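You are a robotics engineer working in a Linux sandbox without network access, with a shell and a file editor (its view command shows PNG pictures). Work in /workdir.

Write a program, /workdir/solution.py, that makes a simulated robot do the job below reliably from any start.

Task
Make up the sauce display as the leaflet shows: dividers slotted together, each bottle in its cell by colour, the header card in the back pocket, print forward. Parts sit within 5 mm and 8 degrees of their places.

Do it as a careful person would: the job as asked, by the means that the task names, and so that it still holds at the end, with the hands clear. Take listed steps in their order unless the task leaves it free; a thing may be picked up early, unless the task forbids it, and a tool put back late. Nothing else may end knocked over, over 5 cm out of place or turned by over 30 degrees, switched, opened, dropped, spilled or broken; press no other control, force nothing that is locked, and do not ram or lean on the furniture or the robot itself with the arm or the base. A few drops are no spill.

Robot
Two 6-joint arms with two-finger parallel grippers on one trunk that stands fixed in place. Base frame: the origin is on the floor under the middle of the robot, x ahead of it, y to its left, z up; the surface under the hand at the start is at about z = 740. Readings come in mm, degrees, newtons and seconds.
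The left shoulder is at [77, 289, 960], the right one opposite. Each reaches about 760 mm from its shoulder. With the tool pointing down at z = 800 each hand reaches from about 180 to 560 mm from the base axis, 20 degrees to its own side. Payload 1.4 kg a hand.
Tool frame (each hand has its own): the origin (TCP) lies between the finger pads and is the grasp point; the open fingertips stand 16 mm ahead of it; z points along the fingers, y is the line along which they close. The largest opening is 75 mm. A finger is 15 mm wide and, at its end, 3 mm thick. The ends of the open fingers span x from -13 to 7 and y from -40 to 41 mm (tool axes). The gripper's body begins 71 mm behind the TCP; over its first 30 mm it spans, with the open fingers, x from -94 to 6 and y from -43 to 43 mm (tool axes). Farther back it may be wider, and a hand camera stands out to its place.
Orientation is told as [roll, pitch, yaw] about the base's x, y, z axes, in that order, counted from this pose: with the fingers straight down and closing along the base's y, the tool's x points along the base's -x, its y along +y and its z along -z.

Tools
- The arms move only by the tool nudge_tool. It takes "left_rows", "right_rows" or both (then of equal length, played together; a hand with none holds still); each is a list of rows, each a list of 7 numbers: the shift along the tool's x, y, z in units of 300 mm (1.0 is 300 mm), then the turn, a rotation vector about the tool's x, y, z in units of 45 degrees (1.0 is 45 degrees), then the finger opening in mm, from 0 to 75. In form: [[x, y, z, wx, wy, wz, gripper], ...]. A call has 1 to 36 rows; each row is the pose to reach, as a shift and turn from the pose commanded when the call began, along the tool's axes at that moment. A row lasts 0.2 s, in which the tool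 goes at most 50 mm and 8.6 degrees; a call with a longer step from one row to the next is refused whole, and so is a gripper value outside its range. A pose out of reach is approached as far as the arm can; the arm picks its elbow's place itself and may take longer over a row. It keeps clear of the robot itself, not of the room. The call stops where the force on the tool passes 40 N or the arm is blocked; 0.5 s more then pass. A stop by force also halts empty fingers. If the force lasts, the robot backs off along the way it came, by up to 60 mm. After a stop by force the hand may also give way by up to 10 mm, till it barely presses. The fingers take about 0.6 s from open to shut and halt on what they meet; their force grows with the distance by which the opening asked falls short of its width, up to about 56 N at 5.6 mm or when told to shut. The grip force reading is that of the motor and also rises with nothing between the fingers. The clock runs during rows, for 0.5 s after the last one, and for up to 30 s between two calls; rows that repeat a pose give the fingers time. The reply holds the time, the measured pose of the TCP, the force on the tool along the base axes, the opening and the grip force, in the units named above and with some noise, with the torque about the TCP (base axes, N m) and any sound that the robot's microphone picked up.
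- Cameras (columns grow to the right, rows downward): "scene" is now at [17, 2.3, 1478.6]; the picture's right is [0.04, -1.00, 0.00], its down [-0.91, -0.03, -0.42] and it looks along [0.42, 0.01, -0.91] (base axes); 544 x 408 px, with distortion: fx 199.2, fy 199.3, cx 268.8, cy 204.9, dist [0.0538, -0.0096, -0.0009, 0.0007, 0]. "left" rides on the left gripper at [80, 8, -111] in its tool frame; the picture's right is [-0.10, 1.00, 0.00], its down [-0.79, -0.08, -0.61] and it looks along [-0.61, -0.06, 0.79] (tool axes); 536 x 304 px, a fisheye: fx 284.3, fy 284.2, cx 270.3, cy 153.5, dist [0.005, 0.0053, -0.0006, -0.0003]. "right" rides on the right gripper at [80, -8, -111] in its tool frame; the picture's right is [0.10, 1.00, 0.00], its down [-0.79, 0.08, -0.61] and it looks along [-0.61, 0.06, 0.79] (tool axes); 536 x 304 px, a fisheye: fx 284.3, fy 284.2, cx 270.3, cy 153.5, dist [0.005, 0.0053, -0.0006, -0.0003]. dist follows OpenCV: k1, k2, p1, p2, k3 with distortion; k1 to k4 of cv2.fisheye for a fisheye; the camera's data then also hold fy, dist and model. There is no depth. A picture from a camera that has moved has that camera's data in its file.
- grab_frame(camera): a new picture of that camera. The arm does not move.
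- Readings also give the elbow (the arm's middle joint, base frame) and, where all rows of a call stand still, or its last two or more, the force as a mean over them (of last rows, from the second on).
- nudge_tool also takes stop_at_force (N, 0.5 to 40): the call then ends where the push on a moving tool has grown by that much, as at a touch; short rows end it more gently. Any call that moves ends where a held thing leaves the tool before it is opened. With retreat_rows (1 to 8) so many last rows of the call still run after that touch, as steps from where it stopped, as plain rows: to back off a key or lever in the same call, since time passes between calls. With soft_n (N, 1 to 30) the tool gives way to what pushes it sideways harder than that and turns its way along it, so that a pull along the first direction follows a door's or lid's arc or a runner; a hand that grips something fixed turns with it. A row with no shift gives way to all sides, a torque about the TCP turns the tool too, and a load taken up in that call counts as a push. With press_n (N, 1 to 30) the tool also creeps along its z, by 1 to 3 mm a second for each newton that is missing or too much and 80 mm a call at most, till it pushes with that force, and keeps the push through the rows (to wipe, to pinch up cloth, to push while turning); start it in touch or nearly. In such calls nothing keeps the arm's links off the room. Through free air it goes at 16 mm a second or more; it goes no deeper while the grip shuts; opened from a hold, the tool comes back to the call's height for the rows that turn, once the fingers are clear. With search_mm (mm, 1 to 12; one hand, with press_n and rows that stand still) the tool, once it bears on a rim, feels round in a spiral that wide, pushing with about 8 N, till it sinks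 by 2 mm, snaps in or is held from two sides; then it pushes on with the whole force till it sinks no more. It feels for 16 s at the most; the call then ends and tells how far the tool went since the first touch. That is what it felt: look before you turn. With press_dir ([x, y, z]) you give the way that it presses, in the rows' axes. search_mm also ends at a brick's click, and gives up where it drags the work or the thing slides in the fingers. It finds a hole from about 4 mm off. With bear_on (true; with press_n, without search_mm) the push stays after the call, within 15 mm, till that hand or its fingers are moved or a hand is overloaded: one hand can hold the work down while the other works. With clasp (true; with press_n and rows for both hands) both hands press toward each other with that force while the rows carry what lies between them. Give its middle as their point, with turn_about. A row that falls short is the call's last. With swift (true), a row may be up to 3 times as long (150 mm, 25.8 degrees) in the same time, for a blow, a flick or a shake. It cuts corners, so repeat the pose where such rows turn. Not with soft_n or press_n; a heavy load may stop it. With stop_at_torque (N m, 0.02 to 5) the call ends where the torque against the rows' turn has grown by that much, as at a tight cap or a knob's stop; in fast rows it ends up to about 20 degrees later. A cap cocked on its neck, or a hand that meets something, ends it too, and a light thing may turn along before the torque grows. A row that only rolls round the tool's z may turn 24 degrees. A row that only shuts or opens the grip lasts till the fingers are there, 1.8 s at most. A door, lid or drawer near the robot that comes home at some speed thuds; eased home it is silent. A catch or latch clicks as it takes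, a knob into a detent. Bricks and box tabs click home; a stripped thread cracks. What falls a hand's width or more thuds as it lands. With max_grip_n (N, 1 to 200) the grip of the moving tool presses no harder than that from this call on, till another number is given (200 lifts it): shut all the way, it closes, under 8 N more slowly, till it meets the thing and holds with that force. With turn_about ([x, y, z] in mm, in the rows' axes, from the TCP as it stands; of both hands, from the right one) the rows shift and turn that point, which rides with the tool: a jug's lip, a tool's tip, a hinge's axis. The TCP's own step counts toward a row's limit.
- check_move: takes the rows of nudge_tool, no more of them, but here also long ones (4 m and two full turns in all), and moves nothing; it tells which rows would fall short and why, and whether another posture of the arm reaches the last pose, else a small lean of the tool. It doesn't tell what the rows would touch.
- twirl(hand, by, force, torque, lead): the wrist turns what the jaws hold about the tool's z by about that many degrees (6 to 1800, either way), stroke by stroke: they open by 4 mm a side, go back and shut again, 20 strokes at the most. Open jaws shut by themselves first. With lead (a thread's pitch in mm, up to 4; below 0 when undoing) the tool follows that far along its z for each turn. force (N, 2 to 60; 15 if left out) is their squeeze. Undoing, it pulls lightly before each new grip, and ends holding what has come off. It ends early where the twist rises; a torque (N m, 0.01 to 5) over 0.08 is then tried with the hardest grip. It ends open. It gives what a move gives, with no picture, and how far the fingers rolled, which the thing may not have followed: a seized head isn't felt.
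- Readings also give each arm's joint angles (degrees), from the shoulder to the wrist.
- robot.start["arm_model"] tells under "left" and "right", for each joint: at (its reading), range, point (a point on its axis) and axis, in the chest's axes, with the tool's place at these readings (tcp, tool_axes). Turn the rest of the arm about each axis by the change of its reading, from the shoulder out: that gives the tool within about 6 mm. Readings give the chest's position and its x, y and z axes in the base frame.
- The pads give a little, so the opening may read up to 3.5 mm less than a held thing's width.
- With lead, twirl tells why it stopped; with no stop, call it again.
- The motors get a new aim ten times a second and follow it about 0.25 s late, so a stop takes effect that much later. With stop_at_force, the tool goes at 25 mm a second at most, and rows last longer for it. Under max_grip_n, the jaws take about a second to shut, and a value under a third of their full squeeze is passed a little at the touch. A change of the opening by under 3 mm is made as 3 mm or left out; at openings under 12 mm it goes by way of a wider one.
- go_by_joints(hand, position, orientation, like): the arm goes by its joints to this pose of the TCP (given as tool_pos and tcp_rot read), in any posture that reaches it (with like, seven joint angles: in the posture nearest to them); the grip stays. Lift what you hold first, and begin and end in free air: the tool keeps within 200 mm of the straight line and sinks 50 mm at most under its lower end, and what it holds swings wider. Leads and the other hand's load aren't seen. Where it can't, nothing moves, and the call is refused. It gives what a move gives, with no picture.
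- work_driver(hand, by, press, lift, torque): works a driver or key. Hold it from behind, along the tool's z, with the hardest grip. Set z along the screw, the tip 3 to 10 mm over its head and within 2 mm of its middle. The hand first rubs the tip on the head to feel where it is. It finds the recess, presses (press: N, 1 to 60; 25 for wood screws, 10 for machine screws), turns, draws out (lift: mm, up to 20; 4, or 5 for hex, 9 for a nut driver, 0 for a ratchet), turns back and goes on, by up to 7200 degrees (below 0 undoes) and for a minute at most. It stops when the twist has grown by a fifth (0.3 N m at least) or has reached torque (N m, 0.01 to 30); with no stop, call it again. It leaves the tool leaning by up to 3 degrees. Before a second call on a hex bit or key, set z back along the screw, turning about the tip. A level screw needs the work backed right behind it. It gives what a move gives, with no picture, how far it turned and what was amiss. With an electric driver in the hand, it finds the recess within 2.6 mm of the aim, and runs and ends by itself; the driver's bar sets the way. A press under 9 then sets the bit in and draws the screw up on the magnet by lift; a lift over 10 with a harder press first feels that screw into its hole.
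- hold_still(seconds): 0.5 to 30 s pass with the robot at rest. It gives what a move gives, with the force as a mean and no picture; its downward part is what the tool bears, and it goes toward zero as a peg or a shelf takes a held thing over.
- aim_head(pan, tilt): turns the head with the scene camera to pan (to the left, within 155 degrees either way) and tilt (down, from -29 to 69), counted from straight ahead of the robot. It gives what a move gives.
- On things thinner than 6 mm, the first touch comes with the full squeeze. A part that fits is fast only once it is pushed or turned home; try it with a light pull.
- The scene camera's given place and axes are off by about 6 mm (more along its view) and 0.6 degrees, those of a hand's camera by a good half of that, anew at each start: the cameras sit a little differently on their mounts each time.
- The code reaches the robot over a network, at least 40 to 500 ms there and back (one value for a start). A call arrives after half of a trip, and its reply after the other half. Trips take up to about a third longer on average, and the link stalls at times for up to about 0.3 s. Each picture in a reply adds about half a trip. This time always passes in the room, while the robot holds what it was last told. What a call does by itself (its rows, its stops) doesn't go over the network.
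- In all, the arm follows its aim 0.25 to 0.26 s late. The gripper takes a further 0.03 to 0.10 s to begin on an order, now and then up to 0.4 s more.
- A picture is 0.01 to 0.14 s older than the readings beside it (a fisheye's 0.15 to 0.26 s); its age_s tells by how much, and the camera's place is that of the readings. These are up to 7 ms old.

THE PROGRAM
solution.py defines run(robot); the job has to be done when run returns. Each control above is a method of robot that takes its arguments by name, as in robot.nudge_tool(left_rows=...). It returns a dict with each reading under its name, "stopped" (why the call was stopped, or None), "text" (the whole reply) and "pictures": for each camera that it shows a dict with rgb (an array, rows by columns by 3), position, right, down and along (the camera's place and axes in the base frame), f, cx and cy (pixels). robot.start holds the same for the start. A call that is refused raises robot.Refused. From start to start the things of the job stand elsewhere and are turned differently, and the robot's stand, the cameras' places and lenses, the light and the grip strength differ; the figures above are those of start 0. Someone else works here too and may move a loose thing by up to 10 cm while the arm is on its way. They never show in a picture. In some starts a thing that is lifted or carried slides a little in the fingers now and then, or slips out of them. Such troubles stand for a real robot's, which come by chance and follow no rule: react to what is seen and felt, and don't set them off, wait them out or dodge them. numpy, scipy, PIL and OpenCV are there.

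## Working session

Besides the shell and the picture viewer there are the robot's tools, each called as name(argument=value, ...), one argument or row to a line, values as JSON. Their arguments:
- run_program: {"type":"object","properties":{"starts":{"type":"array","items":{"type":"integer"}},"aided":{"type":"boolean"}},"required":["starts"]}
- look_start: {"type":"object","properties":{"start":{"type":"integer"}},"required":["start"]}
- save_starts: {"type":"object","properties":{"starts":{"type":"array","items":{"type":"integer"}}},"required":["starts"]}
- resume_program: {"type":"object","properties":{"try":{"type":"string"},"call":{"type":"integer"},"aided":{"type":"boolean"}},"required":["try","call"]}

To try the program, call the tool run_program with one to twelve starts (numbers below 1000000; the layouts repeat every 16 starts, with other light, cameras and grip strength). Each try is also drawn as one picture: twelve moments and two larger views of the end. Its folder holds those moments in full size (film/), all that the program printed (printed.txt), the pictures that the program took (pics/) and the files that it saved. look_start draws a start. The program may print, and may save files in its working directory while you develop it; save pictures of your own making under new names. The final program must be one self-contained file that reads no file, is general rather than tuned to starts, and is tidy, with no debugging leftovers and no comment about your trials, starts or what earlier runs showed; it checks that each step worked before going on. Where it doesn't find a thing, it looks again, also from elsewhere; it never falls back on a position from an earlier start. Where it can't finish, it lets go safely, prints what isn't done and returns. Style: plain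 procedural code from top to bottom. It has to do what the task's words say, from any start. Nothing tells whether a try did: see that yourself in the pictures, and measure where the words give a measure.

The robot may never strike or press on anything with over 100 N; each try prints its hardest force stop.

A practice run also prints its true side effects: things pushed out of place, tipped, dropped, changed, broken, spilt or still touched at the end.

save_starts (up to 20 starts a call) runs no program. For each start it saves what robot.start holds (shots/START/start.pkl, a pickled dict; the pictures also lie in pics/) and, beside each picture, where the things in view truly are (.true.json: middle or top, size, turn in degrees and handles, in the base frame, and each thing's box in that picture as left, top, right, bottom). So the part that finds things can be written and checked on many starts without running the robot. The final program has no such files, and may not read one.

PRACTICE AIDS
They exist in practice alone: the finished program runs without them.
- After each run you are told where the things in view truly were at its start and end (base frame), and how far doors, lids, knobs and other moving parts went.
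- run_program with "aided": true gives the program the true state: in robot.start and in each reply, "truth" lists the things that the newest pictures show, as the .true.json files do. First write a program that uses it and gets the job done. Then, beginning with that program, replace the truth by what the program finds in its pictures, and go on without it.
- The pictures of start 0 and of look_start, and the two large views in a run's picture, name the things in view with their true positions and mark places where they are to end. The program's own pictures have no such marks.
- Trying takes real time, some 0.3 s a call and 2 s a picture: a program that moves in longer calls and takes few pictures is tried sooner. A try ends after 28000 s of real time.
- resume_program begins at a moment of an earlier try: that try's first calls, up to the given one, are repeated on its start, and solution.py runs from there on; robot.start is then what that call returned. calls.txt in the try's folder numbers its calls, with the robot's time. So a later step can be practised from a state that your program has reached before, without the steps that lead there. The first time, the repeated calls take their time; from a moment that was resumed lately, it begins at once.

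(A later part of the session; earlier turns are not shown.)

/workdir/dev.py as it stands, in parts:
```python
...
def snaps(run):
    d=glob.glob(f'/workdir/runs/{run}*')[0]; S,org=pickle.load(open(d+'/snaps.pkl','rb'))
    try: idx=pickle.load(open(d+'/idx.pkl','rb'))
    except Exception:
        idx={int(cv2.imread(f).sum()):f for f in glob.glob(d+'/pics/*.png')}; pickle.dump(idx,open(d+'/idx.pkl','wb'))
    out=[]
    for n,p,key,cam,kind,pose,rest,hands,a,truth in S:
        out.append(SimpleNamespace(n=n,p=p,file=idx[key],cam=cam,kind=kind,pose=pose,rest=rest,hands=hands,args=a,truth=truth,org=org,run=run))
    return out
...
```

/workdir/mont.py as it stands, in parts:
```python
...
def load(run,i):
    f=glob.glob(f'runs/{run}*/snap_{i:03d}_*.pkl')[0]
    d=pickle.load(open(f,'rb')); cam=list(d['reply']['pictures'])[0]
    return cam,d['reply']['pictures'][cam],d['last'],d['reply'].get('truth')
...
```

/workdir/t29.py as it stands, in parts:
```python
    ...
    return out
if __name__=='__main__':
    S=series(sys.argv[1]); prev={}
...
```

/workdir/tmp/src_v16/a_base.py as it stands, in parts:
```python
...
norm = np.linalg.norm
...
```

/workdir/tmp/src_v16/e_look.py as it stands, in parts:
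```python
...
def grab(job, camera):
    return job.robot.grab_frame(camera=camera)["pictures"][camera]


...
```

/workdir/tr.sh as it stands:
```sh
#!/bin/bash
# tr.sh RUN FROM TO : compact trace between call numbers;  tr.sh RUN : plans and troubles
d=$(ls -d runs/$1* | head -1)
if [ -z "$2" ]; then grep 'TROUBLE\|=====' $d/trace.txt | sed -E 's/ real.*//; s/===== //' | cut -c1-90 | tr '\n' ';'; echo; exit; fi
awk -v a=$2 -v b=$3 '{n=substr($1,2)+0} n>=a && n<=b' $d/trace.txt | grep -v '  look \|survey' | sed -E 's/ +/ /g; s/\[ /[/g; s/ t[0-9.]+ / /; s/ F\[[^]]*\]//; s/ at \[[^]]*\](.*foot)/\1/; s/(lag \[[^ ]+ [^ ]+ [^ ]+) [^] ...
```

run_program(
  starts=[64,65,66,67,68,69,70,71,72,73,78,79],
  aided=true,
)

```text
start 64: the program ran to its end; ended at 1145 s after 732 calls; force stops 0; side effects: none; picture: runs/016_start64/film.png
truly, at the start (base frame, mm): long divider middle [335.0, 0.0, 780.0], turned -90.0 degrees; short divider middle [560.0, 250.0, 780.0], turned 0.0 degrees; short divider middle [560.0, 195.0, 780.0], turned 0.0 degrees; short divider middle [560.0, -195.0, 780.0], turned 0.0 degrees; short divider middle [560.0, -250.0, 780.0], turned 0.0 degrees; header card middle [590.0, 0.0, 838.0], turned -90.0 degrees; red sauce bottle middle [296.0, 321.0, 796.0], turned 138.0 degrees; red sauce bottle middle [453.0, 165.0, 796.0], turned -80.0 degrees; green sauce bottle middle [330.0, 227.0, 796.0], turned 64.0 degrees; green sauce bottle middle [504.0, 392.0, 796.0], turned -19.0 degrees; yellow sauce bottle middle [360.0, -342.0, 796.0], turned 110.0 degrees; yellow sauce bottle middle [468.0, 279.0, 796.0], turned -118.0 degrees; green sauce bottle middle [454.0, -191.0, 796.0], turned -95.0 degrees; green sauce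 bottle middle [568.0, -394.0, 796.0], turned -22.0 degrees; red sauce bottle middle [358.0, -215.0, 796.0], turned -60.0 degrees; red sauce bottle middle [444.0, -329.0, 796.0], turned 129.0 degrees
truly, at the end (base frame, mm): long divider middle [466.0, 0.0, 784.0], turned -90.0 degrees; short divider middle [465.0, 24.0, 784.0], turned -1.0 degrees; short divider middle [466.0, 71.0, 784.0], turned 0.0 degrees; short divider middle [465.0, -23.0, 784.0], turned 0.0 degrees; short divider middle [465.0, -71.0, 784.0], turned 0.0 degrees; header card middle [515.0, 1.0, 842.0], turned -90.0 degrees; red sauce bottle middle [440.0, 95.0, 806.0], turned 108.0 degrees; red sauce bottle middle [489.0, 94.0, 806.0], turned -94.0 degrees; green sauce bottle middle [441.0, 46.0, 806.0], turned 79.0 degrees; green sauce bottle middle [489.0, 46.0, 806.0], turned -108.0 degrees; yellow sauce bottle middle [490.0, 1.0, 806.0], turned 155.0 degrees; yellow sauce bottle middle [441.0, -1.0, 806.0], turned -117.0 degrees; green sauce bottle middle [443.0, -48.0, 806.0], turned -95.0 degrees; green sauce bottle middle [488.0, -47.0, 806.0], turned 53.0 degrees; red sauce bottle middle [442.0, -94.0, 806.0], turned -61.0 degrees; red sauce bottle middle [489.0, -95.0, 806.0], turned -156.0 degrees

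start 65: the program ran to its end; ended at 1481 s after 894 calls; force stops 0; side effects: none; picture: runs/016_start65/film.png
truly, at the start (base frame, mm): long divider middle [385.0, 100.0, 780.0], turned -90.0 degrees; short divider middle [610.0, 350.0, 780.0], turned 0.0 degrees; short divider middle [610.0, 295.0, 780.0], turned 0.0 degrees; short divider middle [610.0, -95.0, 780.0], turned 0.0 degrees; short divider middle [610.0, -150.0, 780.0], turned 0.0 degrees; header card middle [640.0, 100.0, 838.0], turned -90.0 degrees; red sauce bottle middle [474.0, 348.0, 796.0], turned -64.0 degrees; red sauce bottle middle [506.0, 263.0, 796.0], turned 13.0 degrees; green sauce bottle middle [364.0, 317.0, 796.0], turned 65.0 degrees; green sauce bottle middle [356.0, 393.0, 796.0], turned 178.0 degrees; yellow sauce bottle middle [399.0, -196.0, 796.0], turned 3.0 degrees; yellow sauce bottle middle [626.0, 415.0, 796.0], turned 153.0 degrees; green sauce bottle middle [442.0, -79.0, 796.0], turned 85.0 degrees; green sauce bottle middle [603.0, -233.0, 796.0], turned -145.0 degrees; red sauce bottle middle [349.0, -85.0, 796.0], turned -168.0 degrees; red sauce bottle middle [517.0, -102.0, 796.0], turned -72.0 degrees
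truly, at the end (base frame, mm): long divider middle [516.0, 100.0, 784.0], turned -90.0 degrees; short divider middle [515.0, 123.0, 784.0], turned 0.0 degrees; short divider middle [515.0, 170.0, 784.0], turned 0.0 degrees; short divider middle [516.0, 76.0, 784.0], turned 2.0 degrees; short divider middle [516.0, 29.0, 784.0], turned 2.0 degrees; header card middle [567.0, 100.0, 842.0], turned -90.0 degrees; red sauce bottle middle [538.0, 193.0, 806.0], turned -94.0 degrees; red sauce bottle middle [491.0, 194.0, 806.0], turned 58.0 degrees; green sauce bottle middle [492.0, 147.0, 806.0], turned 65.0 degrees; green sauce bottle middle [539.0, 146.0, 806.0], turned 27.0 degrees; yellow sauce bottle middle [539.0, 99.0, 806.0], turned 63.0 degrees; yellow sauce bottle middle [494.0, 97.0, 806.0], turned 122.0 degrees; green sauce bottle middle [494.0, 53.0, 806.0], turned 160.0 degrees; green sauce bottle middle [540.0, 54.0, 806.0], turned -70.0 degrees; red sauce bottle middle [494.0, 5.0, 806.0], turned -124.0 degrees; red sauce bottle middle [540.0, 8.0, 806.0], turned 17.0 degrees

start 66: the program ran to its end; ended at 1201 s after 795 calls; force stops 0; side effects: none; picture: runs/016_start66/film.png
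truly, at the start (base frame, mm): long divider middle [385.0, 50.0, 780.0], turned -90.0 degrees; short divider middle [610.0, 300.0, 780.0], turned 0.0 degrees; short divider middle [610.0, 245.0, 780.0], turned 0.0 degrees; short divider middle [610.0, -145.0, 780.0], turned 0.0 degrees; short divider middle [610.0, -200.0, 780.0], turned 0.0 degrees; header card middle [640.0, 50.0, 838.0], turned -90.0 degrees; red sauce bottle middle [383.0, 371.0, 796.0], turned -83.0 degrees; red sauce bottle middle [468.0, 256.0, 796.0], turned 14.0 degrees; green sauce bottle middle [360.0, 282.0, 796.0], turned -66.0 degrees; green sauce bottle middle [577.0, 353.0, 796.0], turned 152.0 degrees; yellow sauce bottle middle [365.0, -228.0, 796.0], turned -146.0 degrees; yellow sauce bottle middle [479.0, 370.0, 796.0], turned -160.0 degrees; green sauce bottle middle [466.0, -124.0, 796.0], turned -155.0 degrees; green sauce bottle middle [521.0, -388.0, 796.0], turned -145.0 degrees; red sauce bottle middle [475.0, -205.0, 796.0], turned -94.0 degrees; red sauce bottle middle [450.0, -297.0, 796.0], turned 116.0 degrees
truly, at the end (base frame, mm): long divider middle [516.0, 50.0, 784.0], turned -90.0 degrees; short divider middle [515.0, 73.0, 784.0], turned 0.0 degrees; short divider middle [515.0, 120.0, 784.0], turned 0.0 degrees; short divider middle [516.0, -21.0, 784.0], turned -1.0 degrees; short divider middle [515.0, 26.0, 784.0], turned 1.0 degrees; header card middle [565.0, 51.0, 842.0], turned -90.0 degrees; red sauce bottle middle [492.0, 143.0, 806.0], turned -98.0 degrees; red sauce bottle middle [539.0, 143.0, 806.0], turned -91.0 degrees; green sauce bottle middle [492.0, 95.0, 806.0], turned -51.0 degrees; green sauce bottle middle [538.0, 95.0, 806.0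], turned 107.0 degrees; yellow sauce bottle middle [541.0, 50.0, 806.0], turned -161.0 degrees; yellow sauce bottle middle [492.0, 48.0, 806.0], turned -145.0 degrees; green sauce bottle middle [493.0, 4.0, 806.0], turned -155.0 degrees; green sauce bottle middle [541.0, 5.0, 806.0], turned -84.0 degrees; red sauce bottle middle [541.0, -44.0, 806.0], turned -19.0 degrees; red sauce bottle middle [494.0, -43.0, 806.0], turned 131.0 degrees

start 67: the program ran to its end; ended at 1170 s after 770 calls; force stops 0; side effects: none; picture: runs/016_start67/film.png
truly, at the start (base frame, mm): long divider middle [385.0, 100.0, 780.0], turned -90.0 degrees; short divider middle [610.0, 350.0, 780.0], turned 0.0 degrees; short divider middle [610.0, 295.0, 780.0], turned 0.0 degrees; short divider middle [610.0, -95.0, 780.0], turned 0.0 degrees; short divider middle [610.0, -150.0, 780.0], turned 0.0 degrees; header card middle [640.0, 100.0, 838.0], turned -90.0 degrees; red sauce bottle middle [358.0, 383.0, 796.0], turned -121.0 degrees; red sauce bottle middle [487.0, 266.0, 796.0], turned -109.0 degrees; green sauce bottle middle [404.0, 256.0, 796.0], turned 77.0 degrees; green sauce bottle middle [459.0, 457.0, 796.0], turned -17.0 degrees; yellow sauce bottle middle [381.0, -260.0, 796.0], turned 24.0 degrees; yellow sauce bottle middle [501.0, 379.0, 796.0], turned -45.0 degrees; green sauce bottle middle [500.0, -79.0, 796.0], turned 88.0 degrees; green sauce bottle middle [479.0, -307.0, 796.0], turned 4.0 degrees; red sauce bottle middle [390.0, -120.0, 796.0], turned -98.0 degrees; red sauce bottle middle [534.0, -205.0, 796.0], turned -21.0 degrees
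truly, at the end (base frame, mm): long divider middle [516.0, 101.0, 784.0], turned -90.0 degrees; short divider middle [516.0, 125.0, 784.0], turned -1.0 degrees; short divider middle [515.0, 171.0, 784.0], turned 0.0 degrees; short divider middle [516.0, 30.0, 784.0], turned 0.0 degrees; short divider middle [516.0, 77.0, 784.0], turned -1.0 degrees; header card middle [567.0, 102.0, 842.0], turned -90.0 degrees; red sauce bottle middle [540.0, 193.0, 806.0], turned 134.0 degrees; red sauce bottle middle [491.0, 193.0, 806.0], turned -94.0 degrees; green sauce bottle middle [491.0, 147.0, 806.0], turned 2.0 degrees; green sauce bottle middle [538.0, 149.0, 806.0], turned -77.0 degrees; yellow sauce bottle middle [492.0, 103.0, 806.0], turned 69.0 degrees; yellow sauce bottle middle [541.0, 100.0, 806.0], turned -89.0 degrees; green sauce bottle middle [540.0, 55.0, 806.0], turned 73.0 degrees; green sauce bottle middle [494.0, 56.0, 806.0], turned 64.0 degrees; red sauce bottle middle [541.0, 5.0, 806.0], turned -23.0 degrees; red sauce bottle middle [492.0, 7.0, 806.0], turned 9.0 degrees

start 68: the program ran to its end; ended at 1484 s after 785 calls; force stops 0; side effects: none; picture: runs/016_start68/film.png
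truly, at the start (base frame, mm): long divider middle [335.0, 150.0, 780.0], turned -90.0 degrees; short divider middle [560.0, 400.0, 780.0], turned 0.0 degrees; short divider middle [560.0, 345.0, 780.0], turned 0.0 degrees; short divider middle [560.0, -45.0, 780.0], turned 0.0 degrees; short divider middle [560.0, -100.0, 780.0], turned 0.0 degrees; header card middle [590.0, 150.0, 838.0], turned -90.0 degrees; red sauce bottle middle [390.0, 418.0, 796.0], turned -93.0 degrees; red sauce bottle middle [439.0, 335.0, 796.0], turned -42.0 degrees; green sauce bottle middle [329.0, 366.0, 796.0], turned -92.0 degrees; green sauce bottle middle [397.0, 529.0, 796.0], turned -42.0 degrees; yellow sauce bottle middle [365.0, -102.0, 796.0], turned -44.0 degrees; yellow sauce bottle middle [562.0, 467.0, 796.0], turned -84.0 degrees; green sauce bottle middle [449.0, -19.0, 796.0], turned -61.0 degrees; green sauce bottle middle [551.0, -208.0, 796.0], turned 156.0 degrees; red sauce bottle middle [350.0, -26.0, 796.0], turned 40.0 degrees; red sauce bottle middle [477.0, -173.0, 796.0], turned -80.0 degrees
truly, at the end (base frame, mm): long divider middle [466.0, 150.0, 784.0], turned -90.0 degrees; short divider middle [465.0, 174.0, 784.0], turned 0.0 degrees; short divider middle [465.0, 221.0, 784.0], turned 0.0 degrees; short divider middle [466.0, 79.0, 784.0], turned 3.0 degrees; short divider middle [466.0, 126.0, 784.0], turned 0.0 degrees; header card middle [515.0, 151.0, 842.0], turned -90.0 degrees; red sauce bottle middle [440.0, 244.0, 806.0], turned -108.0 degrees; red sauce bottle middle [489.0, 245.0, 806.0], turned -147.0 degrees; green sauce bottle middle [440.0, 197.0, 806.0], turned -122.0 degrees; green sauce bottle middle [488.0, 197.0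, 806.0], turned -147.0 degrees; yellow sauce bottle middle [441.0, 149.0, 806.0], turned -164.0 degrees; yellow sauce bottle middle [488.0, 149.0, 806.0], turned -114.0 degrees; green sauce bottle middle [441.0, 103.0, 806.0], turned -31.0 degrees; green sauce bottle middle [489.0, 104.0, 806.0], turned -129.0 degrees; red sauce bottle middle [441.0, 55.0, 806.0], turned 70.0 degrees; red sauce bottle middle [491.0, 58.0, 806.0], turned -6.0 degrees
yellow: a move ended early: out of reach

start 69: the program ran to its end; ended at 1165 s after 744 calls; force stops 0; side effects: none; picture: runs/016_start69/film.png
truly, at the start (base frame, mm): long divider middle [385.0, 0.0, 780.0], turned -90.0 degrees; short divider middle [610.0, 250.0, 780.0], turned 0.0 degrees; short divider middle [610.0, 195.0, 780.0], turned 0.0 degrees; short divider middle [610.0, -195.0, 780.0], turned 0.0 degrees; short divider middle [610.0, -250.0, 780.0], turned 0.0 degrees; header card middle [640.0, 0.0, 838.0], turned -90.0 degrees; red sauce bottle middle [345.0, 232.0, 796.0], turned 69.0 degrees; red sauce bottle middle [487.0, 163.0, 796.0], turned -155.0 degrees; green sauce bottle middle [380.0, 160.0, 796.0], turned 133.0 degrees; green sauce bottle middle [420.0, 296.0, 796.0], turned 122.0 degrees; yellow sauce bottle middle [415.0, -309.0, 796.0], turned -175.0 degrees; yellow sauce bottle middle [515.0, 304.0, 796.0], turned -47.0 degrees; green sauce bottle middle [515.0, -202.0, 796.0], turned -50.0 degrees; green sauce bottle middle [613.0, -308.0, 796.0], turned -174.0 degrees; red sauce bottle middle [386.0, -187.0, 796.0], turned -77.0 degrees; red sauce bottle middle [511.0, -314.0, 796.0], turned -103.0 degrees
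truly, at the end (base frame, mm): long divider middle [516.0, 1.0, 784.0], turned -90.0 degrees; short divider middle [516.0, 25.0, 784.0], turned 0.0 degrees; short divider middle [515.0, 71.0, 784.0], turned -1.0 degrees; short divider middle [516.0, -70.0, 784.0], turned 1.0 degrees; short divider middle [516.0, -23.0, 784.0], turned -1.0 degrees; header card middle [565.0, -1.0, 842.0], turned -90.0 degrees; red sauce bottle middle [491.0, 95.0, 806.0], turned 69.0 degrees; red sauce bottle middle [540.0, 93.0, 806.0], turned 175.0 degrees; green sauce bottle middle [491.0, 47.0, 806.0], turned 163.0 degrees; green sauce bottle middle [538.0, 47.0, 806.0], turned 47.0 degrees; yellow sauce bottle middle [493.0, 2.0, 806.0], turned -160.0 degrees; yellow sauce bottle middle [541.0, -2.0, 806.0], turned -62.0 degrees; green sauce bottle middle [538.0, -46.0, 806.0], turned -5.0 degrees; green sauce bottle middle [490.0, -47.0, 806.0], turned -159.0 degrees; red sauce bottle middle [492.0, -93.0, 806.0], turned -77.0 degrees; red sauce bottle middle [540.0, -92.0, 806.0], turned -57.0 degrees

start 70: the program ran to its end; ended at 1178 s after 749 calls; force stops 0; side effects: none; picture: runs/016_start70/film.png
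truly, at the start (base frame, mm): long divider middle [435.0, 0.0, 780.0], turned -90.0 degrees; short divider middle [660.0, 250.0, 780.0], turned 0.0 degrees; short divider middle [660.0, 195.0, 780.0], turned 0.0 degrees; short divider middle [660.0, -195.0, 780.0], turned 0.0 degrees; short divider middle [660.0, -250.0, 780.0], turned 0.0 degrees; header card middle [690.0, 0.0, 838.0], turned -90.0 degrees; red sauce bottle middle [394.0, 303.0, 796.0], turned 53.0 degrees; red sauce bottle middle [533.0, 164.0, 796.0], turned -80.0 degrees; green sauce bottle middle [467.0, 169.0, 796.0], turned -64.0 degrees; green sauce bottle middle [534.0, 402.0, 796.0], turned -70.0 degrees; yellow sauce bottle middle [393.0, -307.0, 796.0], turned 13.0 degrees; yellow sauce bottle middle [523.0, 241.0, 796.0], turned -94.0 degrees; green sauce bottle middle [530.0, -181.0, 796.0], turned -136.0 degrees; green sauce bottle middle [522.0, -366.0, 796.0], turned -136.0 degrees; red sauce bottle middle [418.0, -226.0, 796.0], turned -121.0 degrees; red sauce bottle middle [517.0, -302.0, 796.0], turned 90.0 degrees
truly, at the end (base frame, mm): long divider middle [566.0, 0.0, 784.0], turned -90.0 degrees; short divider middle [566.0, 24.0, 784.0], turned -3.0 degrees; short divider middle [566.0, 70.0, 784.0], turned 0.0 degrees; short divider middle [566.0, -24.0, 784.0], turned -1.0 degrees; short divider middle [566.0, -72.0, 784.0], turned 0.0 degrees; header card middle [615.0, -1.0, 842.0], turned -90.0 degrees; red sauce bottle middle [590.0, 94.0, 806.0], turned -35.0 degrees; red sauce bottle middle [542.0, 93.0, 806.0], turned -93.0 degrees; green sauce bottle middle [542.0, 47.0, 806.0], turned -109.0 degrees; green sauce bottle middle [588.0, 45.0, 806.0],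 turned -85.0 degrees; yellow sauce bottle middle [544.0, 3.0, 806.0], turned -1.0 degrees; yellow sauce bottle middle [590.0, -3.0, 806.0], turned -65.0 degrees; green sauce bottle middle [590.0, -47.0, 806.0], turned -179.0 degrees; green sauce bottle middle [543.0, -46.0, 806.0], turned -46.0 degrees; red sauce bottle middle [590.0, -96.0, 806.0], turned -46.0 degrees; red sauce bottle middle [542.0, -95.0, 806.0], turned 135.0 degrees
green: a move ended early: stopped in row 4 (right hand): the held thing left the tool; the commanded pose is now the measured one

start 71: the program ran to its end; ended at 1187 s after 729 calls; force stops 0; side effects: none; picture: runs/016_start71/film.png
truly, at the start (base frame, mm): long divider middle [385.0, 0.0, 780.0], turned -90.0 degrees; short divider middle [610.0, 250.0, 780.0], turned 0.0 degrees; short divider middle [610.0, 195.0, 780.0], turned 0.0 degrees; short divider middle [610.0, -195.0, 780.0], turned 0.0 degrees; short divider middle [610.0, -250.0, 780.0], turned 0.0 degrees; header card middle [640.0, 0.0, 838.0], turned -90.0 degrees; red sauce bottle middle [346.0, 291.0, 796.0], turned -99.0 degrees; red sauce bottle middle [483.0, 201.0, 796.0], turned 29.0 degrees; green sauce bottle middle [379.0, 212.0, 796.0], turned 164.0 degrees; green sauce bottle middle [556.0, 343.0, 796.0], turned -29.0 degrees; yellow sauce bottle middle [419.0, -278.0, 796.0], turned 178.0 degrees; yellow sauce bottle middle [455.0, 293.0, 796.0], turned -112.0 degrees; green sauce bottle middle [450.0, -199.0, 796.0], turned 167.0 degrees; green sauce bottle middle [499.0, -361.0, 796.0], turned -31.0 degrees; red sauce bottle middle [311.0, -83.0, 796.0], turned -67.0 degrees; red sauce bottle middle [505.0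, -262.0, 796.0], turned -94.0 degrees
truly, at the end (base frame, mm): long divider middle [515.0, 1.0, 784.0], turned -90.0 degrees; short divider middle [516.0, 72.0, 784.0], turned 0.0 degrees; short divider middle [516.0, 24.0, 784.0], turned 0.0 degrees; short divider middle [516.0, -23.0, 784.0], turned 1.0 degrees; short divider middle [516.0, -70.0, 784.0], turned 0.0 degrees; header card middle [565.0, 1.0, 842.0], turned -90.0 degrees; red sauce bottle middle [491.0, 95.0, 806.0], turned -114.0 degrees; red sauce bottle middle [538.0, 96.0, 806.0], turned -76.0 degrees; green sauce bottle middle [492.0, 47.0, 806.0], turned -166.0 degrees; green sauce bottle middle [538.0, 47.0, 806.0], turned -104.0 degrees; yellow sauce bottle middle [490.0, 1.0, 806.0], turned 148.0 degrees; yellow sauce bottle middle [539.0, -1.0, 806.0], turned -112.0 degrees; green sauce bottle middle [491.0, -46.0, 806.0], turned -162.0 degrees; green sauce bottle middle [540.0, -45.0, 806.0], turned 14.0 degrees; red sauce bottle middle [540.0, -94.0, 806.0], turned -67.0 degrees; red sauce bottle middle [492.0, -94.0, 806.0], turned -80.0 degrees

start 72: the program ran to its end; ended at 395 s after 271 calls; force stops 0; side effects: none; picture: runs/016_start72/film.png
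truly, at the start (base frame, mm): long divider middle [385.0, 150.0, 780.0], turned -90.0 degrees; short divider middle [610.0, 400.0, 780.0], turned 0.0 degrees; short divider middle [610.0, 345.0, 780.0], turned 0.0 degrees; short divider middle [610.0, -45.0, 780.0], turned 0.0 degrees; short divider middle [610.0, -100.0, 780.0], turned 0.0 degrees; header card middle [640.0, 150.0, 838.0], turned -90.0 degrees; red sauce bottle middle [457.0, 403.0, 796.0], turned 33.0 degrees; red sauce bottle middle [522.0, 357.0, 796.0], turned -2.0 degrees; green sauce bottle middle [452.0, 324.0, 796.0], turned 87.0 degrees; green sauce bottle middle [362.0, 508.0, 796.0], turned 126.0 degrees; yellow sauce bottle middle [361.0, -152.0, 796.0], turned 150.0 degrees; yellow sauce bottle middle [630.0, 498.0, 796.0], turned -121.0 degrees; green sauce bottle middle [498.0, -44.0, 796.0], turned -87.0 degrees; green sauce bottle middle [581.0, -256.0, 796.0], turned 121.0 degrees; red sauce bottle middle [341.0, 59.0, 796.0], turned 158.0 degrees; red sauce bottle middle [381.0, -57.0, 796.0], turned -62.0 degrees
truly, at the end (base frame, mm): long divider middle [516.0, 151.0, 784.0], turned -90.0 degrees; short divider middle [516.0, 223.0, 784.0], turned 0.0 degrees; short divider middle [517.0, 128.0, 784.0], turned 0.0 degrees; short divider middle [610.0, -45.0, 780.0], turned 0.0 degrees; short divider middle [516.0, 80.0, 784.0], turned 0.0 degrees; header card middle [640.0, 150.0, 838.0], turned -90.0 degrees; red sauce bottle middle [457.0, 403.0, 796.0], turned 33.0 degrees; red sauce bottle middle [522.0, 357.0, 796.0], turned -2.0 degrees; green sauce bottle middle [452.0, 324.0, 796.0], turned 87.0 degrees; green sauce bottle middle [362.0, 508.0, 796.0],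 turned 126.0 degrees; yellow sauce bottle middle [361.0, -152.0, 796.0], turned 150.0 degrees; yellow sauce bottle middle [630.0, 498.0, 796.0], turned -121.0 degrees; green sauce bottle middle [498.0, -44.0, 796.0], turned -87.0 degrees; green sauce bottle middle [581.0, -256.0, 796.0], turned 121.0 degrees; red sauce bottle middle [435.0, -273.0, 796.0], turned 98.0 degrees; red sauce bottle middle [381.0, -57.0, 796.0], turned -62.0 degrees
short divider: the part is not within reach
short divider: the part is not within reach
short divider: the part is not within reach
short divider: the part is not within reach
short divider: the part is not within reach
short divider: the part is not within reach
Stopped: too many mishaps. Not in the tray: short divider, yellow, green, green, red, red, yellow, green, green, red, red, header card

start 73: the program ran to its end; ended at 1285 s after 810 calls; force stops 0; side effects: none; picture: runs/016_start73/film.png
truly, at the start (base frame, mm): long divider middle [385.0, -50.0, 780.0], turned -90.0 degrees; short divider middle [610.0, 200.0, 780.0], turned 0.0 degrees; short divider middle [610.0, 145.0, 780.0], turned 0.0 degrees; short divider middle [610.0, -245.0, 780.0], turned 0.0 degrees; short divider middle [610.0, -300.0, 780.0], turned 0.0 degrees; header card middle [640.0, -50.0, 838.0], turned -90.0 degrees; red sauce bottle middle [447.0, 126.0, 796.0], turned -101.0 degrees; red sauce bottle middle [521.0, 143.0, 796.0], turned 114.0 degrees; green sauce bottle middle [351.0, 147.0, 796.0], turned 131.0 degrees; green sauce bottle middle [406.0, 244.0, 796.0], turned 118.0 degrees; yellow sauce bottle middle [456.0, -406.0, 796.0], turned 62.0 degrees; yellow sauce bottle middle [548.0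, 239.0, 796.0], turned -91.0 degrees; green sauce bottle middle [485.0, -256.0, 796.0], turned -57.0 degrees; green sauce bottle middle [591.0, -354.0, 796.0], turned -120.0 degrees; red sauce bottle middle [395.0, -239.0, 796.0], turned -179.0 degrees; red sauce bottle middle [421.0, -327.0, 796.0], turned -104.0 degrees
truly, at the end (base frame, mm): long divider middle [516.0, -49.0, 784.0], turned -90.0 degrees; short divider middle [516.0, 22.0, 784.0], turned 0.0 degrees; short divider middle [516.0, -26.0, 784.0], turned 0.0 degrees; short divider middle [515.0, -120.0, 784.0], turned 0.0 degrees; short divider middle [516.0, -73.0, 784.0], turned 3.0 degrees; header card middle [567.0, -49.0, 842.0], turned -90.0 degrees; red sauce bottle middle [540.0, 45.0, 806.0], turned -176.0 degrees; red sauce bottle middle [492.0, 45.0, 806.0], turned 55.0 degrees; green sauce bottle middle [492.0, 0.0, 806.0], turned 56.0 degrees; green sauce bottle middle [541.0, -3.0, 806.0], turned 73.0 degrees; yellow sauce bottle middle [492.0, -48.0, 806.0], turned 107.0 degrees; yellow sauce bottle middle [539.0, -48.0, 806.0], turned -76.0 degrees; green sauce bottle middle [491.0, -98.0, 806.0], turned -71.0 degrees; green sauce bottle middle [540.0, -94.0, 806.0], turned -18.0 degrees; red sauce bottle middle [540.0, -145.0, 806.0], turned -90.0 degrees; red sauce bottle middle [490.0, -143.0, 806.0], turned -88.0 degrees

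start 78: the program ran to its end; ended at 1343 s after 852 calls; force stops 0; side effects: none; picture: runs/016_start78/film.png
truly, at the start (base frame, mm): long divider middle [435.0, -50.0, 780.0], turned -90.0 degrees; short divider middle [660.0, 200.0, 780.0], turned 0.0 degrees; short divider middle [660.0, 145.0, 780.0], turned 0.0 degrees; short divider middle [660.0, -245.0, 780.0], turned 0.0 degrees; short divider middle [660.0, -300.0, 780.0], turned 0.0 degrees; header card middle [690.0, -50.0, 838.0], turned -90.0 degrees; red sauce bottle middle [429.0, 293.0, 796.0], turned 71.0 degrees; red sauce bottle middle [520.0, 144.0, 796.0], turned -109.0 degrees; green sauce bottle middle [420.0, 175.0, 796.0], turned -178.0 degrees; green sauce bottle middle [502.0, 337.0, 796.0], turned -56.0 degrees; yellow sauce bottle middle [389.0, -361.0, 796.0], turned 92.0 degrees; yellow sauce bottle middle [696.0, 275.0, 796.0], turned 74.0 degrees; green sauce bottle middle [528.0, -246.0, 796.0], turned 159.0 degrees; green sauce bottle middle [540.0, -408.0, 796.0], turned -94.0 degrees; red sauce bottle middle [410.0, -224.0, 796.0], turned -112.0 degrees; red sauce bottle middle [531.0, -326.0, 796.0], turned 102.0 degrees
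truly, at the end (base frame, mm): long divider middle [566.0, -51.0, 784.0], turned -90.0 degrees; short divider middle [566.0, 20.0, 784.0], turned 0.0 degrees; short divider middle [566.0, -28.0, 784.0], turned 1.0 degrees; short divider middle [565.0, -75.0, 784.0], turned 1.0 degrees; short divider middle [565.0, -122.0, 784.0], turned 1.0 degrees; header card middle [616.0, -50.0, 842.0], turned -90.0 degrees; red sauce bottle middle [543.0, 43.0, 806.0], turned -4.0 degrees; red sauce bottle middle [591.0, 42.0, 806.0], turned 161.0 degrees; green sauce bottle middle [591.0, -4.0, 806.0], turned 107.0 degrees; green sauce bottle middle [541.0, -3.0, 806.0], turned -131.0 degrees; yellow sauce bottle middle [590.0, -49.0, 806.0], turned 152.0 degrees; yellow sauce bottle middle [544.0, -53.0, 806.0], turned 45.0 degrees; green sauce bottle middle [541.0, -98.0, 806.0], turned -157.0 degrees; green sauce bottle middle [590.0, -96.0, 806.0], turned -63.0 degrees; red sauce bottle middle [588.0, -144.0, 806.0], turned -67.0 degrees; red sauce bottle middle [540.0, -145.0, 806.0], turned 117.0 degrees

start 79: the program ran to its end; ended at 1576 s after 869 calls; force stops 0; side effects: none; picture: runs/016_start79/film.png
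truly, at the start (base frame, mm): long divider middle [335.0, 100.0, 780.0], turned -90.0 degrees; short divider middle [560.0, 350.0, 780.0], turned 0.0 degrees; short divider middle [560.0, 295.0, 780.0], turned 0.0 degrees; short divider middle [560.0, -95.0, 780.0], turned 0.0 degrees; short divider middle [560.0, -150.0, 780.0], turned 0.0 degrees; header card middle [590.0, 100.0, 838.0], turned -90.0 degrees; red sauce bottle middle [320.0, 343.0, 796.0], turned 96.0 degrees; red sauce bottle middle [466.0, 311.0, 796.0], turned -103.0 degrees; green sauce bottle middle [367.0, 257.0, 796.0], turned 14.0 degrees; green sauce bottle middle [387.0, 347.0, 796.0], turned 59.0 degrees; yellow sauce bottle middle [328.0, -167.0, 796.0], turned -100.0 degrees; yellow sauce bottle middle [340.0, 419.0, 796.0], turned 135.0 degrees; green sauce bottle middle [430.0, -73.0, 796.0], turned -69.0 degrees; green sauce bottle middle [568.0, -236.0, 796.0], turned -85.0 degrees; red sauce bottle middle [338.0, -99.0, 796.0], turned -114.0 degrees; red sauce bottle middle [474.0, -146.0, 796.0], turned -83.0 degrees
truly, at the end (base frame, mm): long divider middle [466.0, 101.0, 784.0], turned -90.0 degrees; short divider middle [466.0, 125.0, 784.0], turned -2.0 degrees; short divider middle [465.0, 172.0, 784.0], turned 0.0 degrees; short divider middle [466.0, 78.0, 784.0], turned -1.0 degrees; short divider middle [466.0, 30.0, 784.0], turned 5.0 degrees; header card middle [517.0, 101.0, 842.0], turned -90.0 degrees; red sauce bottle middle [441.0, 195.0, 806.0], turned 65.0 degrees; red sauce bottle middle [489.0, 194.0, 806.0], turned -177.0 degrees; green sauce bottle middle [490.0, 149.0, 806.0], turned -92.0 degrees; green sauce bottle middle [443.0, 147.0,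 806.0], turned -16.0 degrees; yellow sauce bottle middle [443.0, 103.0, 806.0], turned -159.0 degrees; yellow sauce bottle middle [488.0, 101.0, 806.0], turned 15.0 degrees; green sauce bottle middle [443.0, 57.0, 806.0], turned -69.0 degrees; green sauce bottle middle [491.0, 56.0, 806.0], turned -10.0 degrees; red sauce bottle middle [443.0, 6.0, 806.0], turned -159.0 degrees; red sauce bottle middle [490.0, 10.0, 806.0], turned -38.0 degrees
```

View /workdir/runs/016_start79/film.png

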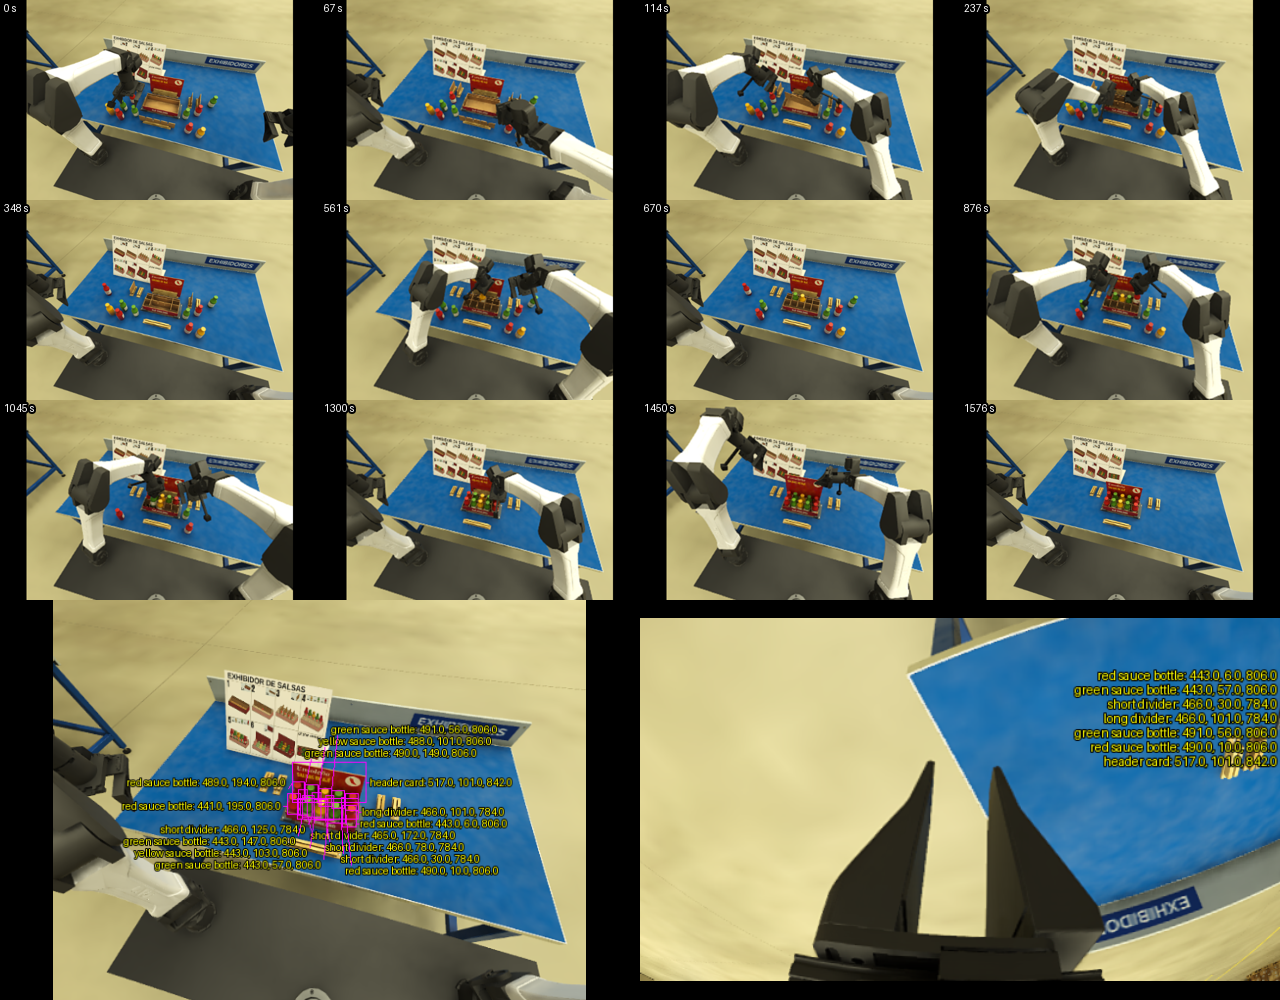

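```bash
cd /workdir; ls runs/016_start79 runs/016_start79/film; for s in 65 68 70 72 79; do ./tr.sh 016_start$s | tr ';' '\n' | grep -v "ck " | tr '\n' ';'; echo; done; python3 events.py 016_start70; cat events.py
```

```text
runs/016_start79:
calls.txt
ck_01.pkl
ck_02.pkl
ck_03.pkl
ck_04.pkl
ck_05.pkl
ck_06.pkl
ck_07.pkl
ck_08.pkl
ck_09.pkl
ck_10.pkl
ck_11.pkl
ck_12.pkl
ck_13.pkl
ck_14.pkl
ck_15.pkl
ck_16.pkl
film
film.png
log.pkl
pics
printed.txt
snaps.pkl
solution.py
trace.txt

runs/016_start79/film:
00_0s.png
01_67s.png
02_114s.png
03_237s.png
04_348s.png
05_561s.png
06_670s.png
07_876s.png
08_1045s.png
09_1300s.png
10_1450s.png
11_1576s.png
;
[502] TROUBLE a move ended early: out of reach;;
[355] TROUBLE a move ended early: stopped in row 4 (right hand): the held thing left the t;;
[236] TROUBLE the part is not within reach;[242] TROUBLE the part is not within reach;[248] TROUBLE the part is not within reach;[254] TROUBLE the part is not within reach;[260] TROUBLE the part is not within reach;[266] TROUBLE the part is not within reach;[266] TROUBLE too many mishaps;;
;
== runs/016_start70
355 right STOP stopped in row 4 (right hand): the held thing left the tool; the comma held green sauce bottle rise [ 2.  2. 71.] lift# 8
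459 right slide red sauce bottle [ 3.  4. -4.] tilt 1 rise [117. 120. 133.] gap 24.1 lift# 11
lifts 18
# events.py RUNPREFIX... : things moved while not held, slides in the fingers, drops (needs aided runs)
import pickle,sys,glob,numpy as np
from scipy.spatial.transform import Rotation as Ro
for pre in sys.argv[1:]:
  for d in sorted(glob.glob(f'runs/{pre}*')):
    try: L,st=pickle.load(open(d+'/log.pkl','rb'))
    except Exception: continue
    print('==',d); known=[]; held={}; lifts=0
    for n,name,k,r in L:
        T=[t for t in r.get('truth') or [] if 'bottle' in t['name'] or 'divider' in t['name'] or 'header' in t['name']]
        if 'left_tool_pos' not in r: continue
        for h in('left','right'):
            pos=np.array(r[h+'_tool_pos']); R=Ro.from_euler('xyz',r[h+'_tcp_rot'],degrees=True).as_matrix(); rows=k.get(h+'_rows')
            if rows and rows[-1][6]>0: held.pop(h,None)
            if rows and rows[-1][6]==0 and T:
                if r['stopped']: print(n,h,'STOP',r['stopped'][:70],'held',held.get(h,[0])[0],'rise',np.round(pos-held[h][2]) if h in held else '', 'lift#',lifts); held.pop(h,None); continue
                if h not in held:
                    t=min(T,key=lambda t:np.linalg.norm(np.array(t['centre'])+(0,0,t['size'][2]/2)-pos)); held[h]=[t['name'],R.T@(t['centre']-pos),pos]; lifts+=1
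                else:
                    c=[t for t in T if t['name']==held[h][0]]
                    if not c: continue
                    t=min(c,key=lambda t:np.linalg.norm(np.array(t['centre'])-pos-R@held[h][1])); rel=R.T@(t['centre']-pos); dd=R@(rel-held[h][1])
                    if np.linalg.norm(dd)>6 and (dd[2]<-4 or np.linalg.norm(dd)>11): print(n,h,'slide',t['name'],np.round(dd),'tilt',t['tilt'],'rise',np.round(pos-held[h][2]),'gap',r[h+'_finger_gap'],'lift#',lifts)
                    held[h][1]=rel
        tools=[np.array(r[h+'_tool_pos']) for h in held]
        for t in T:
            c=np.array(t['centre']); same=[q for q in known if q[0]==t['name']]
            near=min(same,key=lambda q:np.linalg.norm(q[1]-c)) if same else None
            if any(np.linalg.norm(c-x)<150 for x in tools) or n<30:
                if near is None or np.linalg.norm(near[1]-c)>8: known.append([t['name'],c])
            elif near is None or np.linalg.norm(near[1]-c)>12:
                print(n,'new place',t['name'],c,'tilt',t['tilt'],'from',None if near is None else near[1]); known.append([t['name'],c])
    print('lifts',lifts)
```

```bash
cd /workdir; python3 - <<'E'
import json,glob
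for f in glob.glob('start0/pics/*.json')[:6]+glob.glob('shots/0/pics/*scene*.true.json'):
    d=json.load(open(f)); print(f,list(d.keys()))
    if 'things' in d:
        print({t['name'] for t in d['things']}); print([t for t in d['things'] if t['name']=='display tray'])
        for k in d:
            if k!='things': print(k,str(d[k])[:600])
E
ls start0/pics pics | head -30
```

```text
start0/pics/000_left.json ['position', 'right', 'down', 'along', 'f', 'cx', 'cy', 'fy', 'dist', 'model', 'age_s']
start0/pics/000_scene.json ['position', 'right', 'down', 'along', 'f', 'cx', 'cy', 'fy', 'dist', 'model', 'age_s']
start0/pics/000_right.json ['position', 'right', 'down', 'along', 'f', 'cx', 'cy', 'fy', 'dist', 'model', 'age_s']
shots/0/pics/000_scene.true.json ['time_s', 'things']
{'header card', 'short divider', 'green sauce bottle', 'yellow sauce bottle', 'long divider', 'red sauce bottle'}
[]
time_s 0.0
pics:

start0/pics:
000_left.json
000_left.png
000_right.json
000_right.png
000_scene.json
000_scene.png
```

```bash
cd /workdir; cat > fin.py <<'E'
# fin.py RUNPREFIX : end errors from the last truth
import pickle,sys,glob,numpy as np
ROW=("red","green","yellow","green","red"); P=47.45
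def errors(d):
    L,st=pickle.load(open(d+'/log.pkl','rb')); org=None; 
    import re
    txt=open(d+'/trace.txt').read()
    ck=sorted(glob.glob(d+'/ck_*.pkl'))
    org=pickle.load(open(d+'/snaps.pkl','rb'))[1]+(0.3,0,0)
    T=[r['truth'] for n,name,k,r in L if name=='grab_frame' and k['camera']=='scene' and r.get('truth')][-1]
    places=[('long',0,0,44,90)]+[('short',0,P*k,44,0) for k in(-1.5,-.5,.5,1.5)]+[('header',51.2,0,102,90)]+[(ROW[i],x,(2-i)*P,66,None) for x in(P/2,-P/2) for i in range(5)]
    out=[]
    for k,x,y,z,yaw in places:
        c=[t for t in T if t['name'].startswith(k)]
        if not c: out.append((k,np.full(3,99.),99,0)); continue
        t=min(c,key=lambda t:np.linalg.norm(t['centre']-org-(x,y,z))); e=t['centre']-org-(x,y,z)
        out.append((k,e,t['tilt'],0 if yaw is None else (t['yaw']-yaw+90)%180-90))
    return out
if __name__=='__main__':
  for pre in sys.argv[1:]:
    for d in sorted(glob.glob(f'runs/{pre}*')):
        try: E=errors(d)
        except Exception as e: print(d,repr(e)); continue
        n=np.array([np.linalg.norm(e[1]) for e in E])
        print(d[5:],'boards %.1f'%n[:6].max(),'yaw %d'%max(abs(e[3]) for e in E),'tilt %d'%max(e[2] for e in E),'bottles',' '.join('%.1f'%x for x in n[6:]))
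E
python3 fin.py 016; grep -n "plan red" runs/016_start79/trace.txt | cut -c1-150
```

```text
016_start64 boards 1.8 yaw 1 tilt 2 bottles 0.9 1.5 1.4 1.1 0.1 1.6 1.6 1.2 1.5 1.0
016_start65 boards 1.2 yaw 2 tilt 0 bottles 2.2 1.5 1.0 1.7 3.1 1.1 0.6 3.9 2.5 2.4
016_start66 boards 1.8 yaw 1 tilt 2 bottles 1.9 2.7 2.0 3.1 2.2 1.9 2.5 2.0 2.0 3.1
016_start67 boards 2.1 yaw 1 tilt 0 bottles 2.1 1.9 2.0 2.6 2.0 2.0 0.7 3.0 4.2 1.9
016_start68 boards 1.8 yaw 3 tilt 2 bottles 0.1 1.1 1.4 1.5 3.5 1.8 1.6 1.2 0.7 0.6
016_start69 boards 1.8 yaw 1 tilt 2 bottles 2.1 1.1 2.8 1.8 3.1 0.6 0.7 2.5 1.6 1.9
016_start70 boards 1.8 yaw 3 tilt 1 bottles 1.3 2.7 3.2 1.1 1.5 1.9 0.6 3.9 2.0 0.4
016_start71 boards 1.8 yaw 1 tilt 2 bottles 1.5 1.1 1.0 2.6 1.3 0.6 0.6 1.9 1.6 1.0
016_start72 boards 73.6 yaw 0 tilt 0 bottles 113.8 153.9 350.7 152.5 194.0 116.6 133.0 329.2 147.0 157.8
016_start73 boards 1.2 yaw 3 tilt 0 bottles 1.0 2.0 2.0 3.6 1.0 0.4 2.6 2.0 0.8 2.5
016_start78 boards 1.9 yaw 1 tilt 0 bottles 3.5 2.5 1.4 1.7 1.4 2.4 0.7 3.9 0.8 1.6
016_start79 boards 1.9 yaw 5 tilt 0 bottles 0.9 1.8 1.4 4.0 5.0 0.6 1.5 3.3 4.7 1.7
87:[70] plan red left cost 0.08 hold [  0.   0. 105.] tilt 25 angle 0 skew 0 part [  0.6 210.2  -0. ] seat [ 20. 420.   0.]
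551:[402] plan red left cost 0.59 hold [  0.   0. 105.] tilt 39 angle 30 skew 0 part [ 22.4 419.4  -0. ] seat [23.7 95.   9.5]
610:[442] plan red right cost 0.61 hold [  0.   0. 105.] tilt 32 angle 30 skew 0 part [   7.8 -246.1    0. ] seat [ 23.7 -94.6   9.5]
859:[610] plan red left cost 0.96 hold [  0.   0. 105.] tilt 25 angle 15 skew 0 part [-144.3  242.2   -0. ] seat [-23.7  94.8   9.5]
919:[651] plan red right cost 0.81 hold [  0.   0. 105.] tilt 25 angle 45 skew 0 part [-127.4 -199.1   -0. ] seat [-23.7 -94.6   9.5]
```

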